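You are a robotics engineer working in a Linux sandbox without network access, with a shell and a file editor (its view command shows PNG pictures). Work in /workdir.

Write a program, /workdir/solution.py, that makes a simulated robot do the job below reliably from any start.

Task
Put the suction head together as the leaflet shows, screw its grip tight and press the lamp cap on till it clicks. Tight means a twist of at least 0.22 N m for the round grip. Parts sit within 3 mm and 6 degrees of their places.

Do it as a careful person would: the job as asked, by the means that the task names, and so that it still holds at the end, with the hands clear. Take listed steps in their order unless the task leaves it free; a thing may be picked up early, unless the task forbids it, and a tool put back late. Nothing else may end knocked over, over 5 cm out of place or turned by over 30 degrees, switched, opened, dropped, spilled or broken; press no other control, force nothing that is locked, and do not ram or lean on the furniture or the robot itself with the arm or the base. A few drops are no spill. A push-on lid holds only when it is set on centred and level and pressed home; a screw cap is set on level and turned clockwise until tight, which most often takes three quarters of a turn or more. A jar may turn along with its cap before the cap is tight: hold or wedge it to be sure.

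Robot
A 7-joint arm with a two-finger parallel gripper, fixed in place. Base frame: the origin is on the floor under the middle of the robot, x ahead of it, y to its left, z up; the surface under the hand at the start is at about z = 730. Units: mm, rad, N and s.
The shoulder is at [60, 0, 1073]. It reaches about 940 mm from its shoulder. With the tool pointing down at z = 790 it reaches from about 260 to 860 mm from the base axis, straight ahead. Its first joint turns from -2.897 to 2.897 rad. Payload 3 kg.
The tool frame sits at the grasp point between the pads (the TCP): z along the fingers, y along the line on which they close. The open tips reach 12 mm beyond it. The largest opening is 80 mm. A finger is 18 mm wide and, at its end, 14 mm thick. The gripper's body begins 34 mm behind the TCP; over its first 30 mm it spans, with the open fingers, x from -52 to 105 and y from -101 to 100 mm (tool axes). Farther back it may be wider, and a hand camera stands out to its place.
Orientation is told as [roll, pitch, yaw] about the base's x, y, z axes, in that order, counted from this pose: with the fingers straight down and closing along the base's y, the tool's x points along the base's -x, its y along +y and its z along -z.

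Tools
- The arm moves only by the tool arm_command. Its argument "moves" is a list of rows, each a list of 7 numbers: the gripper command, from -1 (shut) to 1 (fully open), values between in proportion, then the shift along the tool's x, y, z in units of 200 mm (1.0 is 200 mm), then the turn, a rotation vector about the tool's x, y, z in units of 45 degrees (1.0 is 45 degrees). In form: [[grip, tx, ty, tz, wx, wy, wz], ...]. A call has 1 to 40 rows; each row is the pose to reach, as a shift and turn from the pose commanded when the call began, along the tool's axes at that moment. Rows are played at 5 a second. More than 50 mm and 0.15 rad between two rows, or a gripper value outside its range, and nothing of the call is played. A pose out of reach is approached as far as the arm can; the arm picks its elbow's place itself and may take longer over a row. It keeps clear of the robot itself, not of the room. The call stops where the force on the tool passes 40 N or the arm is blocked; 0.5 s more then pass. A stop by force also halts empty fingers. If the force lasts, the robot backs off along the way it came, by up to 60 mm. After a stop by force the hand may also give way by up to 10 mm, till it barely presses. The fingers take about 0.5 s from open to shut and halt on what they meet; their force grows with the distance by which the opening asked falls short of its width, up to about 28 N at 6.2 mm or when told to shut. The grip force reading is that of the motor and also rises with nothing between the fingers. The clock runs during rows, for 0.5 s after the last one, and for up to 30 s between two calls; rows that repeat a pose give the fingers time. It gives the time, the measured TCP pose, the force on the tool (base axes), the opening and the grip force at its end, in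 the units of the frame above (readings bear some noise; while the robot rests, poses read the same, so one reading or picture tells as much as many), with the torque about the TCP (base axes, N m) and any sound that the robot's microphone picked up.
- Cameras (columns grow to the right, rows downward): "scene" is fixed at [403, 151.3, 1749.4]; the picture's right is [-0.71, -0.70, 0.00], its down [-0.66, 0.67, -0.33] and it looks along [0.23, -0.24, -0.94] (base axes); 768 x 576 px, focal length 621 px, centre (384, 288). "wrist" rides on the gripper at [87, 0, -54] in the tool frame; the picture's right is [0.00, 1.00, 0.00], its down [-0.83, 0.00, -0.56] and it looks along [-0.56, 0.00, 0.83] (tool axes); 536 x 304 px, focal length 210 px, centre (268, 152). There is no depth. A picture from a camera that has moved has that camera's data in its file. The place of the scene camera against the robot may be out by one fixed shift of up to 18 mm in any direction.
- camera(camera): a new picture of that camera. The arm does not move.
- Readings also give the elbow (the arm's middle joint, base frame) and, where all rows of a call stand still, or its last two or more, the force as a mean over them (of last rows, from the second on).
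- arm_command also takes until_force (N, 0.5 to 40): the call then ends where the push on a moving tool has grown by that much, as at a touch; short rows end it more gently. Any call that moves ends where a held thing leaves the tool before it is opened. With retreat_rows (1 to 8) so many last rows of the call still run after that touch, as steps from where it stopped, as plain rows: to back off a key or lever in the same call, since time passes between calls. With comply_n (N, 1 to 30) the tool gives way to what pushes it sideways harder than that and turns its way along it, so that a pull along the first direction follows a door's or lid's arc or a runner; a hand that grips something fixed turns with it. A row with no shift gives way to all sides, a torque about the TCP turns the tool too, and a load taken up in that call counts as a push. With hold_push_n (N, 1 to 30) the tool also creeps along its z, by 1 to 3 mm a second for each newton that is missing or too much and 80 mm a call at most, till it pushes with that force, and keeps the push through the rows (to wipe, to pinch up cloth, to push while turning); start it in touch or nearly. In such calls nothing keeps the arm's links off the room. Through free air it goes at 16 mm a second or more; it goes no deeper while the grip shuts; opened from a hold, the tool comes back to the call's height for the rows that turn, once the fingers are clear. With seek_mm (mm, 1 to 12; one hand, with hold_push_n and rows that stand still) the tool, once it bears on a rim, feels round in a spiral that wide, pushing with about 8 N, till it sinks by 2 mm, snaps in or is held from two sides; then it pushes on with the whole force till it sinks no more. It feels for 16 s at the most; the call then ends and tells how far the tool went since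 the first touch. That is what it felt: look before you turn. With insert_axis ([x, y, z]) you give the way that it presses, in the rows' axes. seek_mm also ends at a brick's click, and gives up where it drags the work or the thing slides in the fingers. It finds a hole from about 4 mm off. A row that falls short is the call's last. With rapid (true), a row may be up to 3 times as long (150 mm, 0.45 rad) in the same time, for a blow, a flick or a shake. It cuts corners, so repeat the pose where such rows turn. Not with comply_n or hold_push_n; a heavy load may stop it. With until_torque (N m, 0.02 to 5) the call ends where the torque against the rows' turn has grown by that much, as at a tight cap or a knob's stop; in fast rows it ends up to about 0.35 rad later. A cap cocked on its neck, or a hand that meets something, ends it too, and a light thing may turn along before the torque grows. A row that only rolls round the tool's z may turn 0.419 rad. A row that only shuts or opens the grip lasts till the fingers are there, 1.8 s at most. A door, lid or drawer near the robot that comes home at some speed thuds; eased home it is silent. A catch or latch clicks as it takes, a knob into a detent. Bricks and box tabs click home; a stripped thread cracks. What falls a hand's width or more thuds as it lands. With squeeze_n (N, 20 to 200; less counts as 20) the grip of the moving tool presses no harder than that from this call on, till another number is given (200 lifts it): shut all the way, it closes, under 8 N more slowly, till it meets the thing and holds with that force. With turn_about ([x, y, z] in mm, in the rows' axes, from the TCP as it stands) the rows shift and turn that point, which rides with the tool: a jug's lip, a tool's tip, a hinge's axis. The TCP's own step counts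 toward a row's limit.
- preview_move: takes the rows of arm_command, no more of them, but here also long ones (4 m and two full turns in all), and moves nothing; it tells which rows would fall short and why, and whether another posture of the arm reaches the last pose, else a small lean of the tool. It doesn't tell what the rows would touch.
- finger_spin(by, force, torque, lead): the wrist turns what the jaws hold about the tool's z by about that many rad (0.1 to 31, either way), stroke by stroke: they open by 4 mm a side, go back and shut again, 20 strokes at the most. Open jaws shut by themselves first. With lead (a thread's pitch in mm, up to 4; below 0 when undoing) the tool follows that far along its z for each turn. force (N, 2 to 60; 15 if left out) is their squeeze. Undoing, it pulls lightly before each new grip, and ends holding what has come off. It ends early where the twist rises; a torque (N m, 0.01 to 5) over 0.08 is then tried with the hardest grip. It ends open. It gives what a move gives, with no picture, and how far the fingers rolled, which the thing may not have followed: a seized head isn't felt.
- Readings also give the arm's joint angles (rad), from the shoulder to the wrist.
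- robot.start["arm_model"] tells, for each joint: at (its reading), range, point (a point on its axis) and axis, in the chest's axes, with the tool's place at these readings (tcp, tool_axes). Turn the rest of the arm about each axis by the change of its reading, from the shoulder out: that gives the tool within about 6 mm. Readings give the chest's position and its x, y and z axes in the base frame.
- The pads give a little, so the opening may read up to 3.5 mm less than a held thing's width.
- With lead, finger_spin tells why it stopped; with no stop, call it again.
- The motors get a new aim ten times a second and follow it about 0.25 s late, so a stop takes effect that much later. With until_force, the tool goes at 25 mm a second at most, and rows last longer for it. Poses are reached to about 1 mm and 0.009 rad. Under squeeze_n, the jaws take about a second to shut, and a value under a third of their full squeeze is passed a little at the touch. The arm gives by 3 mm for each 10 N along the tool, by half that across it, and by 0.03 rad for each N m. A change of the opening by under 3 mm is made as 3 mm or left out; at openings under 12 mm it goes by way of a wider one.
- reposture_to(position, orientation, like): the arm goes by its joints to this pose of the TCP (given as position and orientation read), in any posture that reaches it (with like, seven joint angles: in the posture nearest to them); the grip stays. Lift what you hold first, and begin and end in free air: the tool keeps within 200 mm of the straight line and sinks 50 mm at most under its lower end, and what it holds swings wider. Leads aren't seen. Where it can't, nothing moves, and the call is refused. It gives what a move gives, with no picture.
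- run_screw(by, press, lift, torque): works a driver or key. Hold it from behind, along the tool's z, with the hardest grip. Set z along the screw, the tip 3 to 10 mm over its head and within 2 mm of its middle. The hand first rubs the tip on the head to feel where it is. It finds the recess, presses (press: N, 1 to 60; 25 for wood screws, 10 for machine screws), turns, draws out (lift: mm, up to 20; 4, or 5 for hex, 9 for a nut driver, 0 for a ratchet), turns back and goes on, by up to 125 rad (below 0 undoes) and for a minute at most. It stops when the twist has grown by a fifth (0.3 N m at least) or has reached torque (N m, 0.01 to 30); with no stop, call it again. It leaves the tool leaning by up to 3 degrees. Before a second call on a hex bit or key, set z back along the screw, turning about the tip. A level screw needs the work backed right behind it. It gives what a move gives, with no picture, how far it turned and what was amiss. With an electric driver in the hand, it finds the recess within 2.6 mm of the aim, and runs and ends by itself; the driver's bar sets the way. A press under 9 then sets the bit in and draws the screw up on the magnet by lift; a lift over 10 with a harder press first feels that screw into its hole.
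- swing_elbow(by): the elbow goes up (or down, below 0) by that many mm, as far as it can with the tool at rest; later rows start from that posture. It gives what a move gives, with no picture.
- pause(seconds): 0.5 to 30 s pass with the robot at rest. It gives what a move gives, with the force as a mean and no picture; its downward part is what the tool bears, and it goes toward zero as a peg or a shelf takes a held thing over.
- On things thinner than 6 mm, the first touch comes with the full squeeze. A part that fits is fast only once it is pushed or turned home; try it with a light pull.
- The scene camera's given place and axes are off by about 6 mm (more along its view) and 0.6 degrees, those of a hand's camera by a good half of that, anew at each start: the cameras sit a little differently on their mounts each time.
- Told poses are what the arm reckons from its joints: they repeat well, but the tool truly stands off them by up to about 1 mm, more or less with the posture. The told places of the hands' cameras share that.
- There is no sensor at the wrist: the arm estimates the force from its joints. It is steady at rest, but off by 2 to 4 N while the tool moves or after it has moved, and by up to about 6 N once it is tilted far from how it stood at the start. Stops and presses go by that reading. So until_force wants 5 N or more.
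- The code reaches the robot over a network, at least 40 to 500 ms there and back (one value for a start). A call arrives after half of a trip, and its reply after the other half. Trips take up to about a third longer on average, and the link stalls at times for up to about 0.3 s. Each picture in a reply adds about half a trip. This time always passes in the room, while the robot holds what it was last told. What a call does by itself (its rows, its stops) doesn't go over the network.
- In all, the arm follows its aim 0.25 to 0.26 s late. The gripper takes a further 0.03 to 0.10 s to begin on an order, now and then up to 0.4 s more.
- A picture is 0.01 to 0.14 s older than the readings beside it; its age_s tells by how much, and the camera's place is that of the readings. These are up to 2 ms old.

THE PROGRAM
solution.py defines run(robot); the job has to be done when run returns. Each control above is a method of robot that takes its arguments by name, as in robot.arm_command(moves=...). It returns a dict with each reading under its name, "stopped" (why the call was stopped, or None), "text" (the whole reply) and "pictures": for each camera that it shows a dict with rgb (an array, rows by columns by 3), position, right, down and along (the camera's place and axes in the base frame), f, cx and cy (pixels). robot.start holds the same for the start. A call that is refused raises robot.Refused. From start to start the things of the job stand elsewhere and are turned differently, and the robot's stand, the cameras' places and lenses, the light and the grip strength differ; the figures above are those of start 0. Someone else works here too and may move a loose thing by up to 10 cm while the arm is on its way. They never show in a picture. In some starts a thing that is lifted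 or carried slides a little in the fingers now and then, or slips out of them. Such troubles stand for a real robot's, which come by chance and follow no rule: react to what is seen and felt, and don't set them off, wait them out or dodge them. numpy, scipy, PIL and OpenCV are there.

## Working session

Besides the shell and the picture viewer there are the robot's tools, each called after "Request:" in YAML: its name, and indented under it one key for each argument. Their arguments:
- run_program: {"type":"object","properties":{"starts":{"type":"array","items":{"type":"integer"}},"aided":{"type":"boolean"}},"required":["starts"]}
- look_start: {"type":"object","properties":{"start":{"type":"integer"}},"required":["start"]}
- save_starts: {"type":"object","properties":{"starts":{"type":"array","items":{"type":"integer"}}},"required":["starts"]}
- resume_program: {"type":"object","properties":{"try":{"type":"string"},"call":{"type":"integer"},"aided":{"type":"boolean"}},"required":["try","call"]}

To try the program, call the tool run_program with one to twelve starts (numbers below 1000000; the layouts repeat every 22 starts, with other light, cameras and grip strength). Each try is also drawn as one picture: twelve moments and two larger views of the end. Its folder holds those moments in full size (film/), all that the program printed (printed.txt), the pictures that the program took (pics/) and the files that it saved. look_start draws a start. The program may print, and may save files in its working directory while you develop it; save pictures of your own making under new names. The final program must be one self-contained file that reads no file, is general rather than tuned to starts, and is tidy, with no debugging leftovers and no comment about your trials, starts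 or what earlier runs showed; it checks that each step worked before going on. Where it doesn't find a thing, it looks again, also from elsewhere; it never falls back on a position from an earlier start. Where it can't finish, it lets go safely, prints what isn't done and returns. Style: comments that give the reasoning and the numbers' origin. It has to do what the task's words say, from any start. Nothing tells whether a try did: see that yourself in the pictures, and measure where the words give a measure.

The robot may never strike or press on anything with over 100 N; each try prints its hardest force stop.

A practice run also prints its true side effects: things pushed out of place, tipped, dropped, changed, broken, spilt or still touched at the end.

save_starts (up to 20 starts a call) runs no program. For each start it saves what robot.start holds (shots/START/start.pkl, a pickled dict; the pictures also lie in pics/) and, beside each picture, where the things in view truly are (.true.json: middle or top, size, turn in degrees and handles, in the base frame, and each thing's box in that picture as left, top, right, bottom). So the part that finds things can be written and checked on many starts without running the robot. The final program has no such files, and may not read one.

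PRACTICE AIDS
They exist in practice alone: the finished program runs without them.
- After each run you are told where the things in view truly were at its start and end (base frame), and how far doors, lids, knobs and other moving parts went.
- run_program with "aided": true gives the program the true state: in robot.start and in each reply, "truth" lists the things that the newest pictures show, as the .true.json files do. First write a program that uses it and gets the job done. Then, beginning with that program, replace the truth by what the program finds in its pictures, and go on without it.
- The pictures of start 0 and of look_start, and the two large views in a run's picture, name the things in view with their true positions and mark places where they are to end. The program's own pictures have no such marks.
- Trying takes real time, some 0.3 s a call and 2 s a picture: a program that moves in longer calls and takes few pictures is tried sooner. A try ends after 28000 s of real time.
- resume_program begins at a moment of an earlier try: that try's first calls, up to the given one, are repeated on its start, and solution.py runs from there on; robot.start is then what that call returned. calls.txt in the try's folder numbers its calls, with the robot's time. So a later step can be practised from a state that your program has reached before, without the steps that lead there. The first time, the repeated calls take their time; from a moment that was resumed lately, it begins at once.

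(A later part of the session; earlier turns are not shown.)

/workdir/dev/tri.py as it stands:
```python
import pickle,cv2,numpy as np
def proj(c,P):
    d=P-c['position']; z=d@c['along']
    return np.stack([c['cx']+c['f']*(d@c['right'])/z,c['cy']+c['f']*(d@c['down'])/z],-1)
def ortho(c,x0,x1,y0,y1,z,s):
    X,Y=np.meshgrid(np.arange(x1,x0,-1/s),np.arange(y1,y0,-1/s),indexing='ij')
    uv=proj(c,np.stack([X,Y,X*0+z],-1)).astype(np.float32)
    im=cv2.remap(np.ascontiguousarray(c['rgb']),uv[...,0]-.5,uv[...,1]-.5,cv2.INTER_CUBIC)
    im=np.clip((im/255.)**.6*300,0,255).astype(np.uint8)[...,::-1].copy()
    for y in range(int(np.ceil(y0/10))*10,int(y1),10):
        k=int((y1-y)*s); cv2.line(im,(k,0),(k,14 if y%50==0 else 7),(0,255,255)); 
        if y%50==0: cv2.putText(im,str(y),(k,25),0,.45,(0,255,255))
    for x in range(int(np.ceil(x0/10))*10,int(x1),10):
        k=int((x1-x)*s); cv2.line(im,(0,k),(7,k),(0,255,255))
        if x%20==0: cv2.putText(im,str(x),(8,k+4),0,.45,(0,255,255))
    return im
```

View /workdir/pics/v.png

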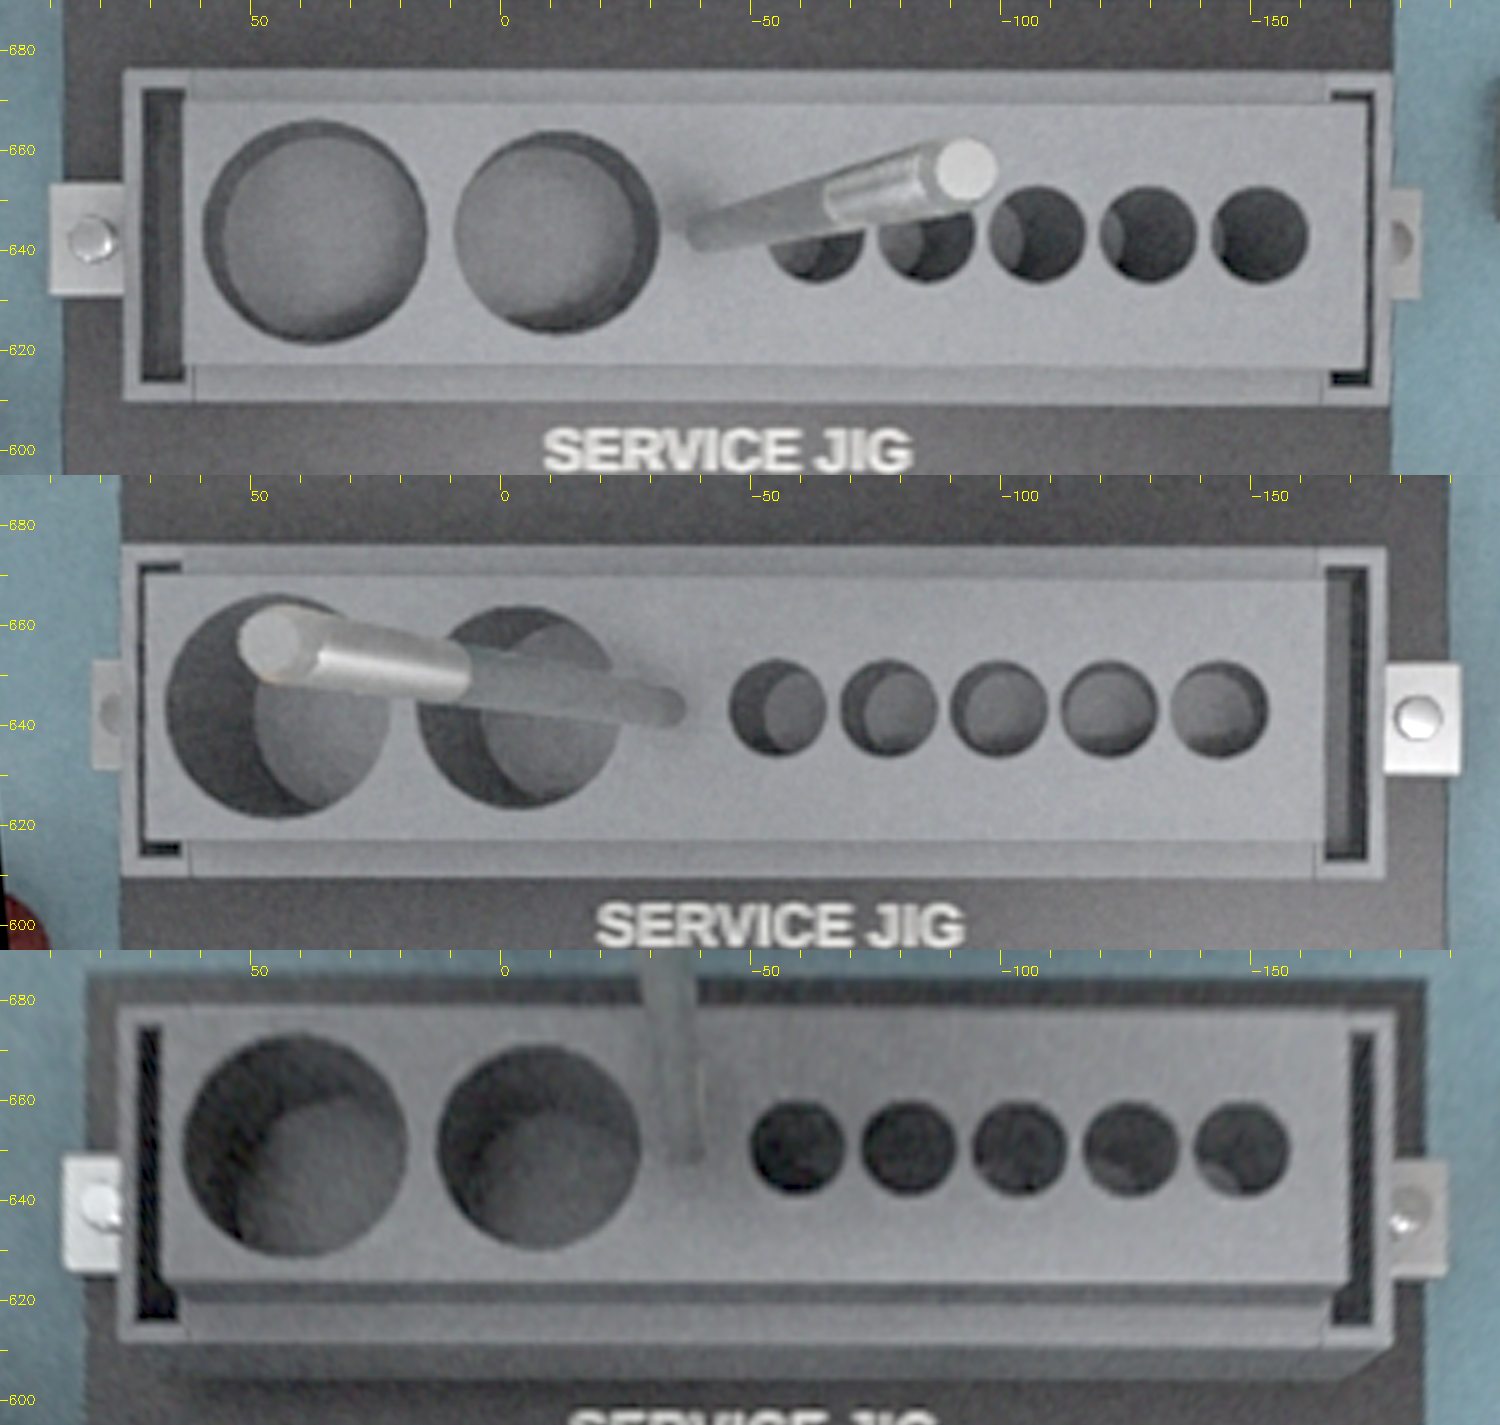

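```bash
cd /workdir; cat > dev/fitjig.py <<'E'
import sys; sys.path.insert(0,'dev')
import pickle,cv2,numpy as np
from scipy.spatial.transform import Rotation as Rot
from scipy.ndimage import map_coordinates
from scipy.optimize import least_squares
log=pickle.load(open('runs/005_start0/log.pkl','rb'))[:11]
def cam(c,k):
    R=np.stack([c['right'],c['down'],c['along']],1); U,_,V=np.linalg.svd(R); R=U@V
    return c['position']+R@k[:3],R@Rot.from_rotvec(k[3:6]/100).as_matrix(),c['f']*(1+k[6]/100),k[7]/100
def proj(c,k,P):
    o,R,f,k1=cam(c,k); d=(P-o)@R; q=d[:,:2]/d[:,2:]; q=q*(1+k1*(q**2).sum(1,keepdims=True))
    return q*f+[c['cx']-.5,c['cy']-.5]
D=dict(x=640,y=-50,yaw=-90,zd=769,zl=760,zp=742,uA=-88,rA=21.5,uB=-41.5,rB=19.7,uC=8,pitch=21,rC=9.5,dv=25,du=112,lv=33,lu=126,pu=140,pv=52,su=122,sv=29.5,zt=848,uP=-13,rP=3.3,zf=755,zfB=755,rx=0,ry=0)
names=list(D)
def model(d):
    out=[]
    def circ(u,r,z,s,n,tag):
        a=np.arange(n)*2*np.pi/n; N=np.stack([np.cos(a),np.sin(a),0*a],1); out.append((np.array([u,0,z])+r*N,N,s,tag))
    def line(a,b,N,s,n,tag):
        out.append((np.linspace(a,b,n),np.tile(N,(n,1)),s,tag))
    circ(d['uA'],d['rA'],d['zd'],1,48,'A'); circ(d['uB'],d['rB'],d['zd'],1,48,'B')
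    for i in range(5): circ(d['uC']+i*d['pitch'],d['rC'],d['zd'],1,24,'C')
    circ(d['uP'],d['rP'],d['zt'],-1,16,'P')
    for s in (1,-1):
        line([-105,s*d['dv'],d['zd']],[105,s*d['dv'],d['zd']],[0,s,0],-1,30,'dv')
        line([-120,s*d['lv'],d['zl']],[120,s*d['lv'],d['zl']],[0,s,0],-1,30,'lv')
        line([-130,s*d['pv'],d['zp']],[130,s*d['pv'],d['zp']],[0,s,0],1,30,'pv')
        line([s*d['du'],-22,d['zd']],[s*d['du'],22,d['zd']],[s,0,0],-1,12,'du')
        line([s*d['su'],-26,d['zl']],[s*d['su'],26,d['zl']],[s,0,0],1,12,'su')
        for t in (1,-1):
            line([s*d['lu'],t*14,d['zl']],[s*d['lu'],t*31,d['zl']],[s,0,0],-1,6,'lu')
            line([s*d['pu'],t*18,d['zp']],[s*d['pu'],t*48,d['zp']],[s,0,0],1,6,'pu')
            line([s*116,t*d['sv'],d['zl']],[s*119,t*d['sv'],d['zl']],[0,t,0],1,3,'sv')
    R=Rot.from_euler('xyz',[d['rx'],d['ry'],d['yaw']],degrees=True).as_matrix()
    P=np.vstack([o[0] for o in out]); N=np.vstack([o[1] for o in out]).astype(float)
    return P@R.T+[d['x'],d['y'],0],N@R.T,np.concatenate([[o[2]]*len(o[0]) for o in out]),np.concatenate([[o[3]]*len(o[0]) for o in out])
G=[cv2.GaussianBlur(c['rgb'].astype(np.float32).mean(2),(0,0),.6) for c in log]
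x=np.r_[[D[n] for n in names],np.zeros(8)].astype(float); x0=x.copy()
fixed=sys.argv[1:]
for half in (4,3,3,2,2,1.5,1.5):
    d=dict(zip(names,x)); k=x[-8:]; P,N,S,T=model(d); obs=[]
    for c,g in zip(log,G):
        uv=proj(c,k,P); t=proj(c,k,P+np.cross([0,0,1],N)*.1)-uv; n=np.stack([t[:,1],-t[:,0]],1); n/=np.linalg.norm(n,axis=1)[:,None]
        n*=np.sign(((proj(c,k,P+N*.1)-uv)*n).sum(1))[:,None]
        s=np.arange(-half-.5,half+.51,.25); q=uv[:,None]+s[None,:,None]*n[:,None]
        v=map_coordinates(g,[q[...,1],q[...,0]],order=3,mode='nearest'); gr=(v[:,4:]-v[:,:-4])*S[:,None]; j=gr.argmax(1); i=np.arange(len(j))
        ok=(j>0)&(j<gr.shape[1]-1)&(gr[i,j]>3)&(uv>2).all(1)&(uv<[533,301]).all(1); j=j.clip(1,gr.shape[1]-2)
        a,b,cc=gr[i,j-1],gr[i,j],gr[i,j+1]; off=s[j+2]+.25*.5*(a-cc)/np.minimum(a-2*b+cc,-1e-6)
        o=cam(c,k)[0]; facing=((o-P)*N).sum(1)
        ok&=~(np.isin(T,['pv','pu'])&(facing>0))
        obs.append((ok,(uv+off[:,None]*n)[ok],n[ok]))
    sig=np.full(len(x),50.); 
    for f in fixed: sig[names.index(f) if f in names else len(names)+int(f)]=1e-4
    def res(x):
        P=model(dict(zip(names,x)))[0]
        return np.concatenate([((proj(c,x[-8:],P[ok])-q)*n).sum(1) for c,(ok,q,n) in zip(log,obs)]+[(x-x0)/sig])
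    r=least_squares(res,x,loss='cauchy',f_scale=.3); x=r.x
print({n:round(v,2) for n,v in zip(names,x.tolist())},x[-8:].round(2),np.median(abs(r.fun)))
e=r.fun; i=0
for c,(ok,q,n) in zip(log,obs):
    print(c['tag'],ok.sum(),np.median(abs(e[i:i+ok.sum()])).round(2),end='; '); i+=ok.sum()
P=model(dict(zip(names,x)))[0]; ims=[]
for i in (0,5,8,10):
    im=cv2.resize(log[i]['rgb'][...,::-1],None,fx=3,fy=3,interpolation=cv2.INTER_CUBIC); im=np.clip(im*1.6,0,255).astype(np.uint8)
    for u in proj(log[i],x[-8:],P): cv2.circle(im,(int(u[0]*3+1.5),int(u[1]*3+1.5)),1,(0,255,255),-1)
    ims.append(im[50:700,400:1250])
cv2.imwrite('pics/v.png',np.vstack([np.hstack(ims[:2]),np.hstack(ims[2:])]))
E
python3 dev/fitjig.py; echo; python3 dev/fitjig.py 6 7 rx ry
```

```text
{'x': 640.96, 'y': -49.68, 'yaw': -90.11, 'zd': 770.69, 'zl': 762.73, 'zp': 745.6, 'uA': -86.96, 'rA': 21.38, 'uB': -41.06, 'rB': 19.39, 'uC': 7.92, 'pitch': 21.0, 'rC': 9.29, 'dv': 24.9, 'du': 111.97, 'lv': 32.98, 'lu': 125.87, 'pu': 138.71, 'pv': 54.99, 'su': 122.45, 'sv': 29.46, 'zt': 848.89, 'uP': -13.24, 'rP': 3.03, 'zf': 755.0, 'zfB': 755.0, 'rx': 0.01, 'ry': 0.09} [-0.17 -1.19 -1.5   0.24  0.17 -0.09 -0.05 -0.05] 0.1492396585142053
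jig0 457 0.12; jig45 417 0.14; jig90 453 0.17; jig-45 432 0.16; jig-90 432 0.19; jigt 491 0.1; jigtL 483 0.13; jigtR 480 0.12; jigLend 419 0.18; jigRend 430 0.22; jigfront 396 0.17; 
{'x': 640.81, 'y': -50.84, 'yaw': -90.12, 'zd': 770.69, 'zl': 762.69, 'zp': 745.6, 'uA': -86.95, 'rA': 21.4, 'uB': -41.02, 'rB': 19.4, 'uC': 7.96, 'pitch': 21.0, 'rC': 9.28, 'dv': 24.9, 'du': 111.99, 'lv': 32.99, 'lu': 125.91, 'pu': 138.7, 'pv': 55.01, 'su': 122.48, 'sv': 29.47, 'zt': 848.95, 'uP': -13.12, 'rP': 3.03, 'zf': 755.0, 'zfB': 755.0, 'rx': 0.0, 'ry': 0.0} [-0.02 -1.18 -1.66  0.24  0.09 -0.11 -0.   -0.  ] 0.1506896651356081
jig0 457 0.12; jig45 418 0.16; jig90 453 0.17; jig-45 433 0.16; jig-90 432 0.17; jigt 490 0.11; jigtL 483 0.13; jigtR 480 0.11; jigLend 423 0.17; jigRend 430 0.22; jigfront 397 0.18; 
```

View /workdir/pics/v.png

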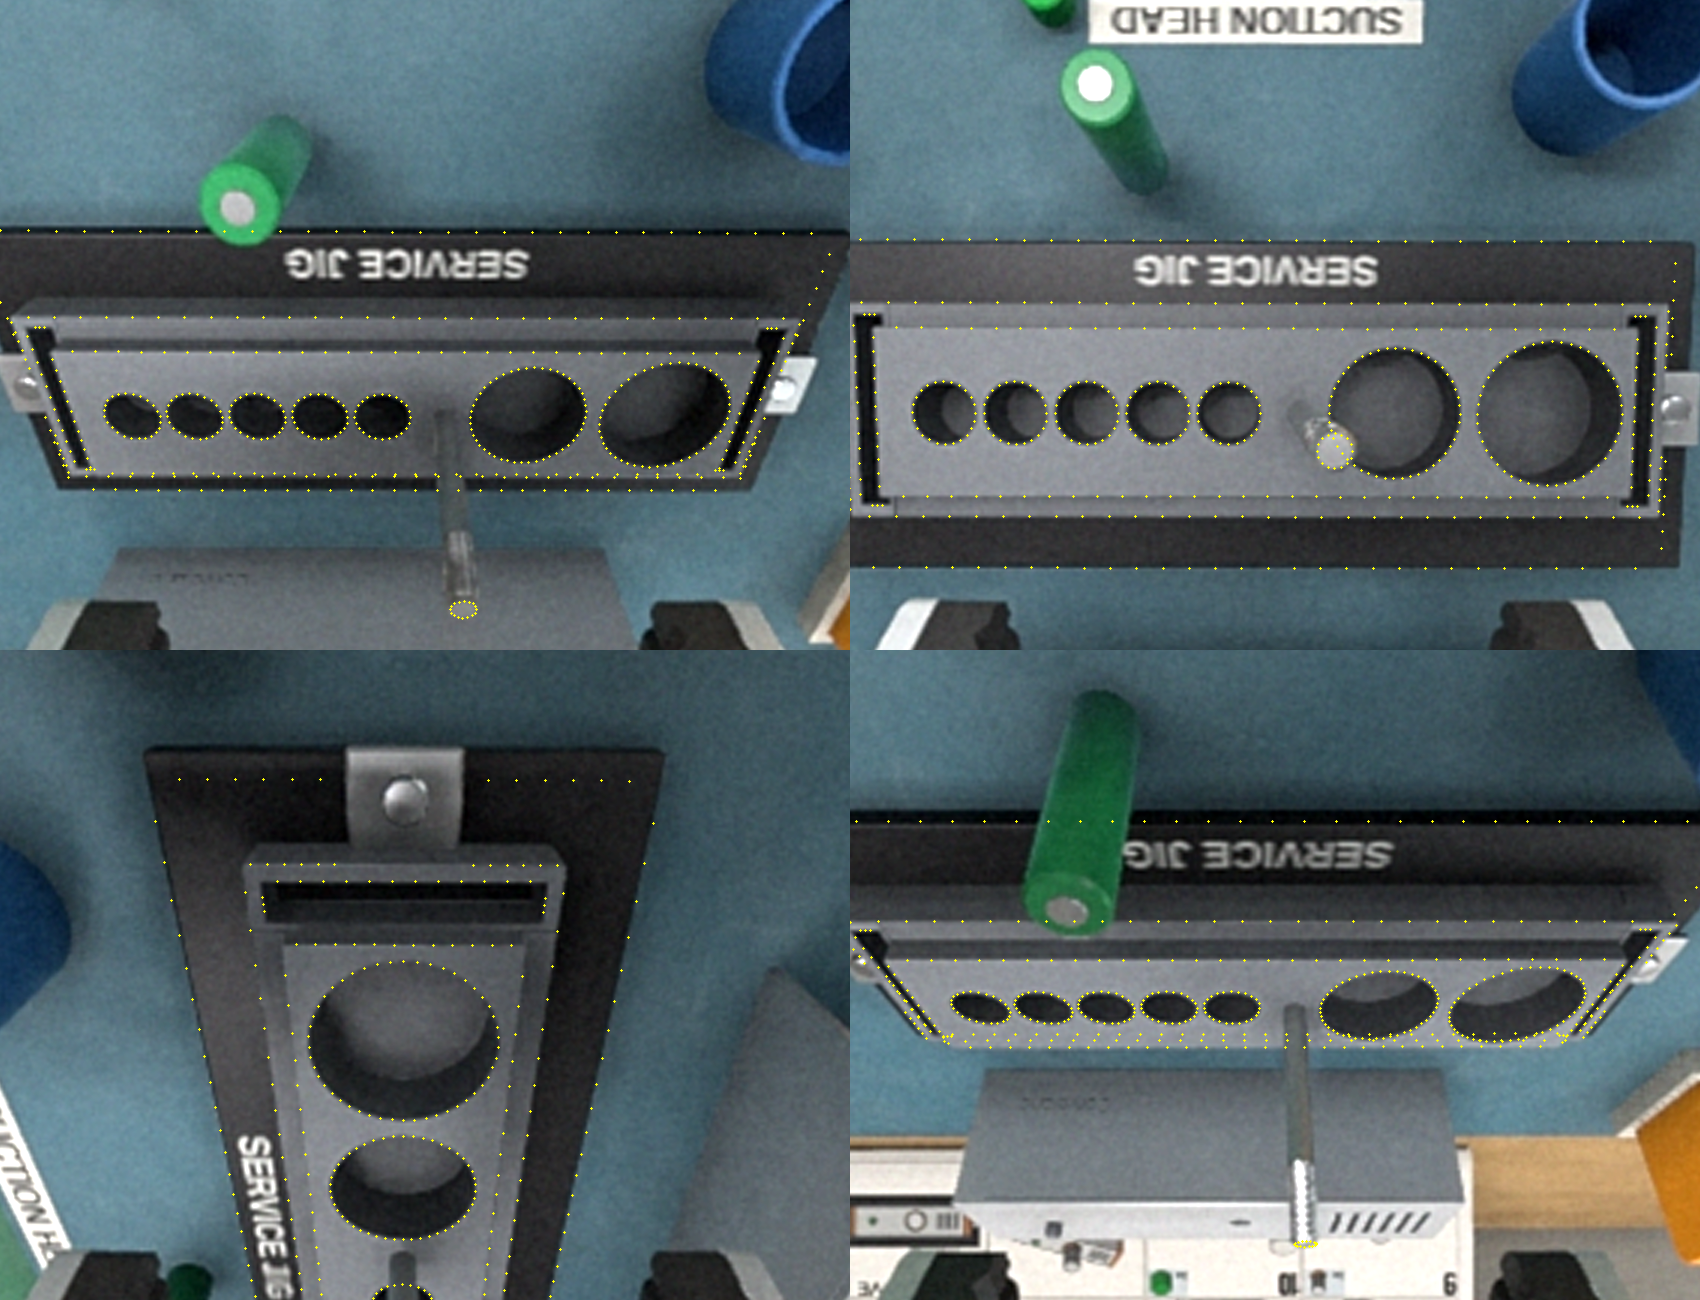

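```bash
cd /workdir; python3 - <<'E'
import sys; sys.path.insert(0,'dev')
from tri import *
ims=[]
for s in (0,3):
    c=pickle.load(open(f'shots/{s}/start.pkl','rb'))['pictures']['scene']
    dy={0:0,3:100}[s]
    ims.append(ortho(c,220,1130,-800+dy,650+dy,738,1.0))
cv2.imwrite('pics/v.png',np.vstack(ims))
E
```

```text
(no output)
```

View /workdir/pics/v.png

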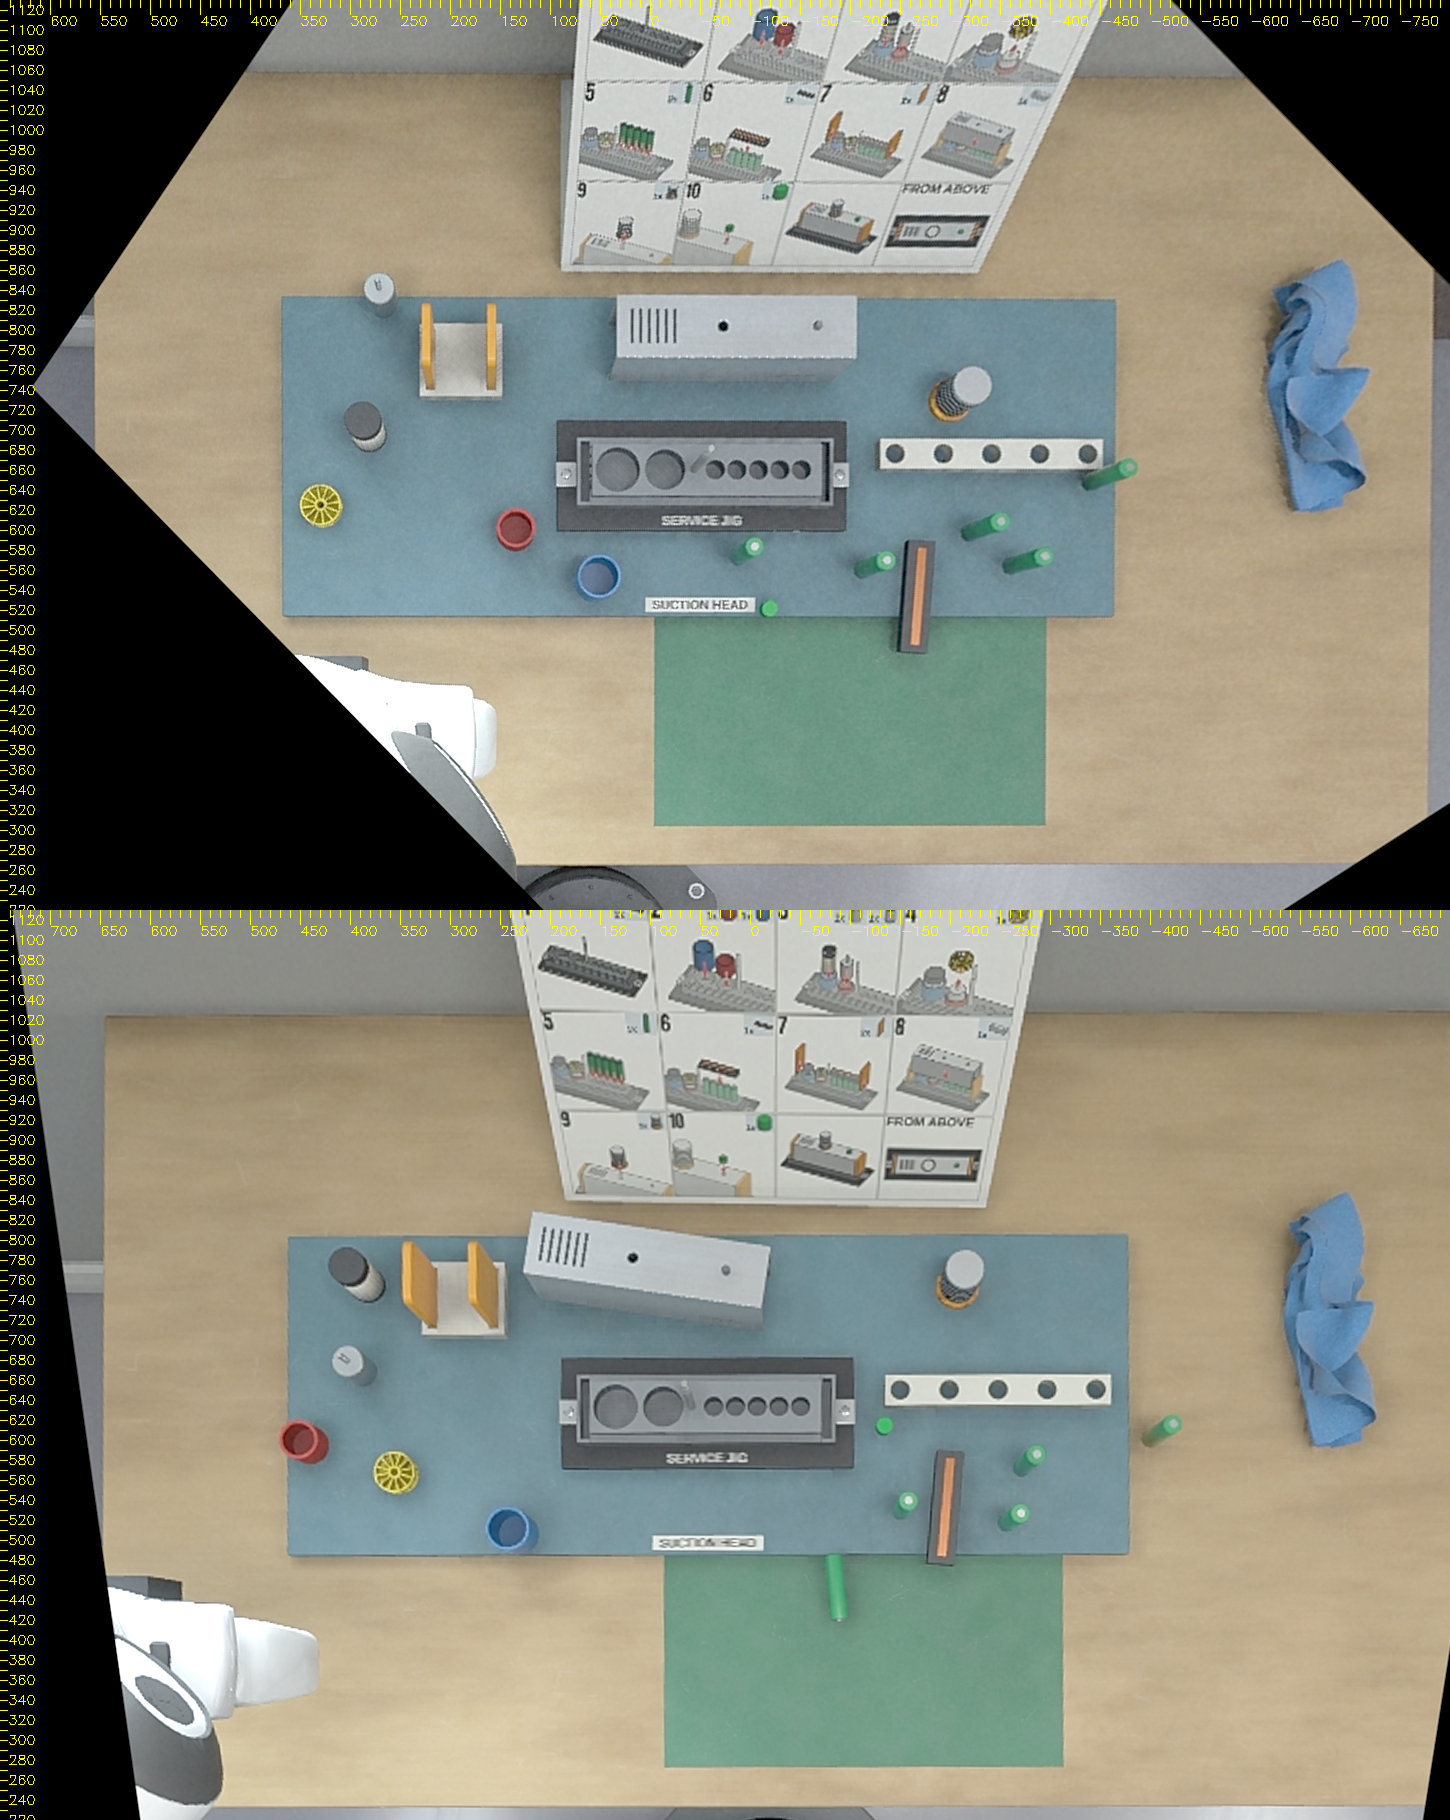

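```bash
cd /workdir; cat > dev/hand.py <<'E'
import sys; sys.path.insert(0,'dev')
from tri import *
from scipy.optimize import least_squares
log=pickle.load(open('runs/005_start0/log.pkl','rb'))
# picked pixels -> tool points (finger outer tip corners)
obs=[(36,(280+545/3.5,270+62/3.5),(-5,-54,12)),(36,(280+72/3.5,270+512/3.5),(-5,54,12)),(37,(350+(965-840)/3.5,290+85/3.5),(-5,54,12)),(37,(350+(895-840)/3.5,290+155/3.5),(5,54,12))]
def pr(i,T,s):
    c=dict(log[i]); c['position']=c['position']+s
    return proj(c,np.array(T,float)@c['R'].T+c['p'])
r=least_squares(lambda s:np.concatenate([pr(i,T,s)-uv for i,uv,T in obs]),np.zeros(3)); s=r.x; print(s,r.fun.round(1))
def back(i,uv,axis,val):
    c=log[i]; o=c['R'].T@(c['position']+s-c['p']); d=c['R'].T@(c['along']+c['right']*(uv[0]-384)/621+c['down']*(uv[1]-288)/621)
    return (o+d*(val-o[axis])/d[axis]).round(1)
f=lambda x,y:(280+x/3.5,270+y/3.5); g=lambda x,y:(350+(x-840)/3.5,290+y/3.5)
print('box',[back(36,f(*q),0,-52) for q in [(673,403),(510,582),(700,760)]],back(36,(527,436),0,-52))
print('box side',[back(37,g(*q),1,19) for q in [(1405,203),(1577,355)]])
print('body bottom edge',[back(36,f(*q),0,-15) for q in [(785,185),(238,768)]])
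print('finger',[back(36,f(*q),0,-10) for q in [(615,120),(735,142),(785,185),(585,148),(478,125),(555,180),(690,180),(670,230)]])
print('finger side',[back(37,g(*q),1,y) for q,y in [((1055,150),54),((970,240),54),((1160,210),67),((1062,335),67),((990,92),54),((897,178),54)]])
print('end',[back(37,g(*q),1,100) for q in [(1110,380),(1275,205),(1355,235),(1495,380),(1640,520)]])
print('near side',[back(37,g(*q),1,-90) for q in [(1037,530),(1100,620),(1220,765)]])
print('cam',[back(37,(x-768,y),1,17) for x,y in [(1096,552),(1143,542),(1146,560),(1241,513),(1248,535)]])
E
python3 dev/hand.py
```

```text
[-4.62195033  7.76969729  1.98279958] [-0.5 -0.2  1.8  2.5 -3.5  2.1  2.3 -4.1]
box [array([-52. , -15.1, -44.1]), array([-52. ,  18.5, -44.6]), array([-52. ,  17.7, -78.2])] [-52.  -15.2 -78.8]
box side [array([-49.1,  19. , -43.9]), array([-49.4,  19. , -78.3])]
body bottom edge [array([-15. , -62.7, -32.2]), array([-15. ,  62.1, -33.2])]
finger [array([-10. , -53.2,  -4.5]), array([-10. , -64.3, -21.2]), array([-10. , -64.4, -31.9]), array([-10. , -46.1,  -4.2]), array([-10. , -36.7,  11.2]), array([-10. , -38.6,  -4.4]), array([-10. , -54.2, -20.2]), array([-10. , -45.5, -23.5])]
finger side [array([-9.1, 54. , -4.3]), array([ 8.6, 54. , -4.8]), array([-10.1,  67. , -22.2]), array([ 11.4,  67. , -24.4]), array([-8.8, 54. ,  8.2]), array([ 9.5, 54. ,  8.8])]
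end [array([ 16.6, 100. , -35.1]), array([-12.3, 100. , -34.9]), array([-16.2, 100. , -44.1]), array([-14.6, 100. , -66.9]), array([-14. , 100. , -88.7])]
near side [array([ 17.7, -90. , -32.7]), array([ 21.5, -90. , -53.4]), array([ 24.8, -90. , -88.2])]
cam [array([ 93.3,  17. , -46.7]), array([ 73.6,  17. , -60.1]), array([ 78.4,  17. , -67. ]), array([ 29.1,  17. , -85.9]), array([ 34.4,  17. , -95.4])]
```

```bash
cd /workdir; python3 - <<'E'
import sys,json; sys.path.insert(0,'dev')
from tri import *
for s in range(0,40):
    d=pickle.load(open(f'shots/{s}/start.pkl','rb'))
    out=[]
    for cam in ('scene','wrist'):
        c=d['pictures'][cam]
        im=cv2.GaussianBlur(c['rgb'].astype(np.float32),(0,0),1)+3
        a=np.log(im[...,1]/im[...,0]); b=np.log(im[...,2]/im[...,1])
        m=(a>.22)&(a<.65)&(b>-.05)&(b<.33)
        w=(a<-.08)&(a>-.45)&(b<-.2)&(b>-.7)
        hp=(c['rgb'].astype(np.float32)-cv2.GaussianBlur(c['rgb'].astype(np.float32),(0,0),1.5))[w].std(0) if w.any() else 0
        out.append(f"{cam} teal {np.median(a[m]):.2f} {np.median(b[m]):.2f} L{np.median(im[...,1][m]):.0f} wood {np.median(a[w]):.2f} {np.median(b[w]):.2f} L{np.median(im[...,1][w]):.0f} n{np.mean(hp):.1f}")
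    print(s,*out)
E
```

```text
0 scene teal 0.34 0.11 L77 wood -0.15 -0.30 L95 n2.6 wrist teal 0.30 0.09 L78 wood -0.18 -0.32 L114 n2.6
1 scene teal 0.30 0.08 L78 wood -0.19 -0.34 L97 n3.5 wrist teal 0.33 0.09 L91 wood -0.17 -0.33 L117 n2.1
2 scene teal 0.30 0.04 L70 wood -0.19 -0.37 L90 n2.9 wrist teal 0.29 0.06 L74 wood -0.21 -0.37 L93 n3.4
3 scene teal 0.33 0.08 L78 wood -0.16 -0.32 L100 n2.4 wrist teal 0.31 0.06 L79 wood -0.16 -0.33 L120 n3.4
4 scene teal 0.30 0.06 L91 wood -0.19 -0.35 L118 n3.1 wrist teal 0.33 0.09 L92 wood -0.18 -0.34 L116 n4.3
5 scene teal 0.30 0.10 L83 wood -0.19 -0.32 L106 n2.4 wrist teal 0.32 0.10 L88 wood -0.15 -0.32 L127 n2.8
6 scene teal 0.31 0.10 L85 wood -0.18 -0.31 L107 n3.4 wrist teal 0.30 0.09 L85 wood -0.17 -0.32 L115 n2.0
7 scene teal 0.29 0.09 L88 wood -0.19 -0.32 L109 n2.4 wrist teal 0.36 0.10 L95 wood -0.14 -0.32 L126 n2.5
8 scene teal 0.29 0.06 L74 wood -0.20 -0.35 L97 n4.0 wrist teal 0.33 0.06 L81 wood -0.18 -0.38 L99 n2.8
9 scene teal 0.31 0.05 L76 wood -0.19 -0.36 L97 n4.3 wrist teal 0.28 0.06 L92 wood -0.20 -0.35 L115 n1.9
10 scene teal 0.30 0.07 L82 wood -0.19 -0.33 L104 n3.1 wrist teal 0.27 0.07 L88 wood -0.19 -0.32 L127 n3.4
11 scene teal 0.30 0.07 L77 wood -0.19 -0.34 L94 n4.0 wrist teal 0.29 0.05 L70 wood -0.19 -0.36 L103 n2.4
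12 scene teal 0.30 0.07 L78 wood -0.19 -0.34 L101 n2.3 wrist teal 0.28 0.05 L90 wood -0.21 -0.37 L112 n3.0
13 scene teal 0.25 0.01 L81 wood -0.24 -0.41 L100 n4.1 wrist teal 0.33 0.05 L101 wood -0.17 -0.37 L124 n2.5
14 scene teal 0.31 0.06 L83 wood -0.18 -0.35 L105 n2.1 wrist teal 0.29 0.07 L89 wood -0.17 -0.33 L131 n2.3
15 scene teal 0.31 0.07 L85 wood -0.17 -0.34 L103 n2.6 wrist teal 0.32 0.07 L73 wood -0.15 -0.33 L105 n2.8
16 scene teal 0.27 0.06 L78 wood -0.22 -0.35 L99 n3.9 wrist teal 0.31 0.08 L80 wood -0.18 -0.33 L114 n2.0
17 scene teal 0.30 0.12 L65 wood -0.20 -0.30 L81 n2.5 wrist teal 0.28 0.05 L90 wood -0.20 -0.35 L120 n2.8
18 scene teal 0.27 0.06 L87 wood -0.21 -0.35 L107 n2.7 wrist teal 0.30 0.06 L89 wood -0.21 -0.36 L119 n2.8
19 scene teal 0.28 0.05 L79 wood -0.21 -0.36 L101 n2.9 wrist teal 0.32 0.04 L90 wood -0.17 -0.36 L112 n2.9
20 scene teal 0.24 0.02 L84 wood -0.24 -0.39 L101 n4.5 wrist teal 0.28 0.03 L90 wood -0.23 -0.39 L109 n2.4
21 scene teal 0.30 0.06 L81 wood -0.18 -0.34 L101 n4.0 wrist teal 0.30 0.06 L77 wood -0.21 -0.38 L99 n2.8
22 scene teal 0.31 0.07 L74 wood -0.18 -0.35 L91 n3.7 wrist teal 0.30 0.07 L90 wood -0.20 -0.35 L120 n2.1
23 scene teal 0.26 0.02 L90 wood -0.23 -0.40 L110 n3.5 wrist teal 0.28 0.06 L107 wood -0.17 -0.33 L155 n3.1
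24 scene teal 0.31 0.09 L88 wood -0.17 -0.31 L109 n3.1 wrist teal 0.30 0.08 L85 wood -0.18 -0.35 L117 n4.1
25 scene teal 0.30 0.08 L80 wood -0.19 -0.33 L99 n2.9 wrist teal 0.32 0.10 L92 wood -0.18 -0.32 L118 n3.5
26 scene teal 0.32 0.09 L85 wood -0.16 -0.31 L102 n2.5 wrist teal 0.30 0.06 L83 wood -0.19 -0.34 L107 n5.2
27 scene teal 0.30 0.09 L85 wood -0.19 -0.33 L109 n3.0 wrist teal 0.26 0.05 L105 wood -0.23 -0.36 L141 n5.4
28 scene teal 0.29 0.06 L79 wood -0.19 -0.35 L99 n3.7 wrist teal 0.24 0.14 L52 wood -0.32 -0.45 L73 n2.8
29 scene teal 0.30 0.06 L85 wood -0.18 -0.34 L104 n3.1 wrist teal 0.34 0.09 L87 wood -0.16 -0.33 L109 n3.2
30 scene teal 0.30 0.09 L81 wood -0.18 -0.31 L100 n3.0 wrist teal 0.31 0.07 L89 wood -0.19 -0.34 L117 n2.6
31 scene teal 0.28 0.05 L68 wood -0.23 -0.37 L85 n3.8 wrist teal 0.30 0.06 L94 wood -0.17 -0.34 L140 n4.4
32 scene teal 0.32 0.09 L89 wood -0.16 -0.32 L113 n3.7 wrist teal 0.32 0.08 L105 wood -0.18 -0.34 L133 n3.9
33 scene teal 0.32 0.08 L83 wood -0.17 -0.33 L103 n3.1 wrist teal 0.27 -0.02 L93 wood -0.23 -0.45 L121 n4.8
34 scene teal 0.35 0.07 L94 wood -0.14 -0.35 L123 n4.5 wrist teal 0.32 0.07 L96 wood -0.18 -0.35 L126 n2.3
35 scene teal 0.28 0.06 L86 wood -0.21 -0.35 L104 n3.2 wrist teal 0.30 0.05 L98 wood -0.19 -0.37 L121 n3.4
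36 scene teal 0.29 0.07 L84 wood -0.20 -0.34 L100 n3.4 wrist teal 0.28 0.07 L101 wood -0.18 -0.33 L137 n3.4
37 scene teal 0.36 0.08 L88 wood -0.13 -0.33 L107 n2.7 wrist teal 0.34 0.07 L92 wood -0.17 -0.35 L114 n2.8
38 scene teal 0.30 0.07 L94 wood -0.18 -0.33 L118 n4.0 wrist teal 0.31 0.08 L84 wood -0.19 -0.35 L113 n2.5
39 scene teal 0.29 0.06 L83 wood -0.20 -0.35 L103 n2.5 wrist teal 0.29 0.07 L87 wood -0.19 -0.33 L112 n2.2
```

```bash
mkdir -p /workdir/src && cd /workdir && cat > src/10_base.py <<'E'
import itertools

import cv2
import numpy as np
from scipy.ndimage import map_coordinates
from scipy.spatial.transform import Rotation


# ----------------------------------------------------------------------------------------------
# Poses are 4 x 4 matrices in the base frame; lengths are in mm.
# ----------------------------------------------------------------------------------------------

UP = np.array([0.0, 0.0, 1.0])
FINGERS_DOWN = np.diag([-1.0, 1.0, -1.0])      # the tool's axes at orientation [0, 0, 0]
SHOULDER = np.array([60.0, 0.0, 1073.0])
rad = np.radians
norm = np.linalg.norm


def pose(place=(0, 0, 0), turn=None):
    out = np.eye(4)
    out[:3, 3] = place
    if turn is not None:
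        out[:3, :3] = turn
    return out


def rotation(vector):
    return Rotation.from_rotvec(vector).as_matrix()


def rotvec(matrix):
    return Rotation.from_matrix(matrix[..., :3, :3]).as_rotvec()


def about(axis, angle):
    """The turn by an angle about axis 0, 1 or 2."""
    return rotation(np.eye(3)[axis] * angle)


def inverse(frame):
    return pose(-frame[:3, :3].T @ frame[:3, 3], frame[:3, :3].T)


def apply(frame, points):
    return np.asarray(points, float) @ frame[:3, :3].T + frame[:3, 3]


def shifted(frame, by):
    return pose(frame[:3, 3] + by, frame[:3, :3])


def at_height(frame, z):
    return pose([*frame[:2, 3], z], frame[:3, :3])


def unit(vectors):
    return vectors / np.maximum(norm(vectors, axis=-1, keepdims=True), 1e-9)


def angle_between(a, b):
    return float(np.arccos(np.clip(unit(a) @ unit(b), -1, 1)))


def swing(a, b):
    """The shortest turn that takes direction a to direction b, as a rotation vector."""
    axis = np.cross(a, b)
    if norm(axis) < 1e-6:
        axis = np.cross(a, np.eye(3)[np.argmin(np.abs(a))])
    return unit(axis) * angle_between(a, b)


def heading(frame):
    return float(np.arctan2(frame[1, 0], frame[0, 0]))


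def lean(frame):
    return angle_between(frame[:3, 2], UP)


def level(frame):
    """The same pose with its z axis swung upright."""
    return pose(frame[:3, 3], rotation(swing(frame[:3, 2], UP)) @ frame[:3, :3])


def wrap(angle):
    return (angle + np.pi) % (2 * np.pi) - np.pi


def tool_turn(yaw, tilt=0.0):
    """Fingers down, turned by yaw; a positive tilt raises the camera's side of the hand."""
    return about(2, yaw) @ FINGERS_DOWN @ about(1, tilt)


def azimuth(place):
    return float(np.arctan2(place[1], place[0] - SHOULDER[0]))


def split_turn(tool):
    """A tool's turn as (swing from straight down, yaw).

    The last joint allows yaws from -119 to 209 degrees off the arm's azimuth, so the yaw is
    counted round the middle of that range: blending two of them never winds past a stop.
    """
    tip = swing(-UP, tool[:3, 2])
    flat = rotation(-tip) @ tool[:3, :3] @ FINGERS_DOWN
    middle = azimuth(tool[:3, 3]) + rad(45)
    return tip, middle + wrap(heading(flat) - middle)
E
cat > src/20_arm.py <<'E'


# ----------------------------------------------------------------------------------------------
# The arm
# ----------------------------------------------------------------------------------------------

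class Trouble(Exception):
    """A step did not work out; the text says what was seen or felt."""


class Arm:
    """Moves to absolute poses, by rows that count from the pose last commanded."""

    ROW_MM, ROW_RAD = 46.0, 0.135               # a little under a row's limits of 50 mm, 0.15 rad
    FULL = 80.0                                 # the largest opening

    def __init__(self, robot):
        self.robot = robot
        self.read(robot.start)
        self.aim = self.pose.copy()
        self.opening = self.FULL

    def read(self, reply):
        self.reply = reply
        turn = Rotation.from_euler('xyz', reply['orientation']).as_matrix() @ FINGERS_DOWN
        self.pose = pose(reply['position'], turn)
        self.force = np.array(reply['force'], float)
        self.width = reply['grip_width']
        return reply

    def path(self, start, goals, step):
        """Poses one row apart through all goals; each corner is repeated so it is not cut."""
        out = []
        for goal in goals:
            (tip0, yaw0), (tip1, yaw1) = split_turn(start), split_turn(goal)
            shift = goal[:3, 3] - start[:3, 3]
            count = int(np.ceil(max(norm(shift) / step, 1e-6,
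                                    np.hypot(norm(tip1 - tip0), yaw1 - yaw0) / self.ROW_RAD)))
            for k in np.arange(1, count + 1) / count:
                turn = rotation(tip0 + k * (tip1 - tip0)) @ tool_turn(yaw0 + k * (yaw1 - yaw0))
                out.append(pose(start[:3, 3] + k * shift, turn))
            out.append(goal)
            start = goal
        return out

    def rows(self, poses):
        grip = 2 * np.clip(self.opening, 0, self.FULL) / self.FULL - 1
        steps = [inverse(self.aim) @ p for p in poses]
        return [[float(v) for v in (grip, *s[:3, 3] / 200, *rotvec(s) / rad(45))] for s in steps]

    def play(self, poses, **options):
        """Plays the poses; returns why the arm stopped short, or None."""
        while poses:
            # A call has 40 rows at most, and a rotation vector is unambiguous under half a turn.
            turned = [norm(rotvec(inverse(self.aim) @ p)) > 2.8 for p in poses[:40]]
            count = turned.index(True) if any(turned) else len(turned)
            reply = self.read(self.robot.arm_command(moves=self.rows(poses[:count]), **options))
            self.aim, poses = poses[count - 1], poses[count:]
            miss = inverse(self.aim) @ self.pose
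            short = norm(miss[:3, 3]) > 5 or norm(rotvec(miss)) > 0.04
            if reply['stopped'] or short or 'commanded pose is now' in reply['text']:
                self.aim = self.pose.copy()     # the robot then counts from where it stands
                return reply['stopped'] or 'the arm fell short'
        return None

    def move(self, *goals, step=ROW_MM, **options):
        return self.play(self.path(self.aim, goals, step), **options)

    def go(self, *goals, step=ROW_MM):
        """A move through free air, which has to arrive."""
        stopped = self.move(*goals, step=step)
        if stopped:
            raise Trouble(stopped)

    def set_jaws(self, opening, **options):
        self.opening = opening
        return self.play([self.aim] * 2, **options)

    def picture(self, camera):
        return self.robot.camera(camera=camera)['pictures'][camera]
E
cat > src/90_collect.py <<'E'
import pickle,time
def project(c,P):
    d=P-c['position']; z=d@c['along']
    return np.stack([c['cx']-.5+c['f']*(d@c['right'])/z,c['cy']-.5+c['f']*(d@c['down'])/z],-1)
def find_board(c):
    X,Y=np.meshgrid(np.arange(-200,1200,4.),np.arange(-1000,1200,4.))
    uv=project(c,np.stack([X,Y,X*0+738],-1)).astype(np.float32)
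    im=cv2.remap(cv2.GaussianBlur(c['rgb'].astype(np.float32),(0,0),1),uv[...,0],uv[...,1],cv2.INTER_LINEAR)+3
    a=np.log(im[...,1]/im[...,0]); b=np.log(im[...,2]/im[...,1])
    m=cv2.morphologyEx(((a>.16)&(a<.5)&(b>-.08)&(b<.2)).astype(np.uint8),cv2.MORPH_OPEN,np.ones((5,5)))
    n,lab,st,_=cv2.connectedComponentsWithStats(m)
    m=np.isin(lab,[i for i in range(1,n) if st[i,4]>300])
    (x,y),(w,h),an=cv2.minAreaRect(np.stack([X[m],Y[m]],1).astype(np.float32))
    if w<h: w,h,an=h,w,an+90
    B=pose([x,y,0],about(2,rad(an)))
    if B[:2,1]@B[:2,3]<0: B=B@pose(turn=about(2,np.pi))
    return B,w,h
EYE=np.array([87,0,-54.]); GAZE=np.array([-.562,0,.827])
def run(robot):
    t0=time.time()
    a=Arm(robot); log=[]
    B,w,h=find_board(robot.start['pictures']['scene']); print(B[:2,3],np.degrees(heading(B)),w,h)
    y0=heading(B)+np.pi/2
    def look(tag,tgt,dist,yaw,tilt,safe=890):
        R=tool_turn(yaw,rad(tilt)); T=pose(np.array(tgt)-R@(GAZE*dist+EYE),R)
        T=at_height(T,max(T[2,3],865))
        st=a.move(*([at_height(a.aim,safe)] if a.aim[2,3]<safe-1 else []),*([at_height(T,safe)] if T[2,3]<safe-1 else []),T)
        o=robot.camera(camera='wrist'); c=dict(o['pictures']['wrist']); c.update(tag=tag,tool=a.pose,width=a.width,truth=o.get('truth'),B=B); log.append(c)
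        if st: print(tag,st,a.reply['text'][:300])
    look('over',apply(B,[0,-20,738]),340,y0,20)
    J=apply(B,[0,-20,770])
    look('cal',J,215,y0,30); look('cal',J,220,y0+rad(75),0); look('cal',J,220,y0-rad(75),0)
    for u,v in [(330,90),(330,-130),(0,-130),(-330,-130),(-330,90),(0,90)]:
        look('survey',apply(B,[u,v,738]),320,y0,15)
    truth={}
    for c in log:
        for t in c['truth']: truth[t['name'],tuple(t['centre'])]=t
    odd=[t for t in truth.values() if t['tilt']]
    rest=[t for t in truth.values() if not t['tilt']]
    rng=np.random.default_rng(int(abs(robot.start['position'][0])*10))
    for t in odd+[rest[i] for i in rng.choice(len(rest),2,replace=False)]:
        az=azimuth(t['centre']); far=norm(np.array(t['centre'])[:2]-[60,0])>760
        for dy in ((-40,40) if far else (-20,160) if t['tilt']>60 else (-20,50)):
            look('close '+t['name'],t['centre'],175,az+rad(dy),-15 if far else 0)
    pickle.dump(log,open('log.pkl','wb'))
    print(robot.preview_move(moves=[[1,0,0,-.5,0,0,0],[1,-3,0,0,0,0,0]]))
    print('real',time.time()-t0,'sim',a.reply['t'],len(log), time.time())
E
cat src/10_base.py src/20_arm.py src/90_collect.py > solution.py
python3 - <<'E'
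exec(open('/workdir/solution.py').read())
for s in range(40):
    B,w,h=find_board(pickle.load(open(f'/workdir/shots/{s}/start.pkl','rb'))['pictures']['scene']); print(s,B[:2,3].round(),np.degrees(heading(B)).round(1),round(w),round(h),end=' | ')
E
```

```text
0 [671. -48.] -90.3 826 318 | 1 [662. -18.] -90.0 828 316 | 2 [644. -21.] -89.6 821 309 | 3 [646.  42.] -90.0 836 316 | 4 [581. 419.] -45.0 823 311 | 5 [512. 497.] -44.3 848 325 | 6 [672. -56.] -90.0 824 312 | 7 [663. -19.] -89.4 832 315 | 8 [658.  -4.] -90.0 824 308 | 9 [666. -26.] -90.0 828 316 | 10 [661. -34.] -90.7 841 319 | 11 [670.  60.] -90.0 832 316 | 12 [650. -10.] -90.0 828 316 | 13 [655.  70.] -90.3 821 310 | 14 [664.  12.] -90.0 824 312 | 15 [662.  -6.] -90.0 836 316 | 16 [668.  40.] -90.0 832 312 | 17 [549. 464.] -44.5 839 321 | 18 [698.  92.] -90.5 826 314 | 19 [666. -48.] -91.0 822 313 | 20 [644.  44.] -90.0 824 312 | 21 [634.  12.] -90.0 816 308 | 22 [658. -42.] -90.0 836 316 | 23 [642.  -3.] -89.4 824 312 | 24 [652. -48.] -90.0 824 312 | 25 [646.  44.] -89.4 831 315 | 26 [560. 438.] -45.3 836 319 | 27 [506. 496.] -45.0 829 314 | 28 [648. -42.] -90.4 838 319 | 29 [652.  -4.] -90.3 832 316 | 30 [664.   2.] -90.0 836 320 | 31 [649. -72.] -90.4 824 313 | 32 [637. -58.] -90.3 822 313 | 33 [656.  46.] -90.0 828 312 | 34 [670.  16.] -90.0 824 316 | 35 [654. 112.] -90.0 832 316 | 36 [640.  -8.] -88.9 839 319 | 37 [661.  -6.] -90.5 830 317 | 38 [646.  68.] -90.0 832 316 | 39 [524. 478.] -45.6 825 312 | 
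```

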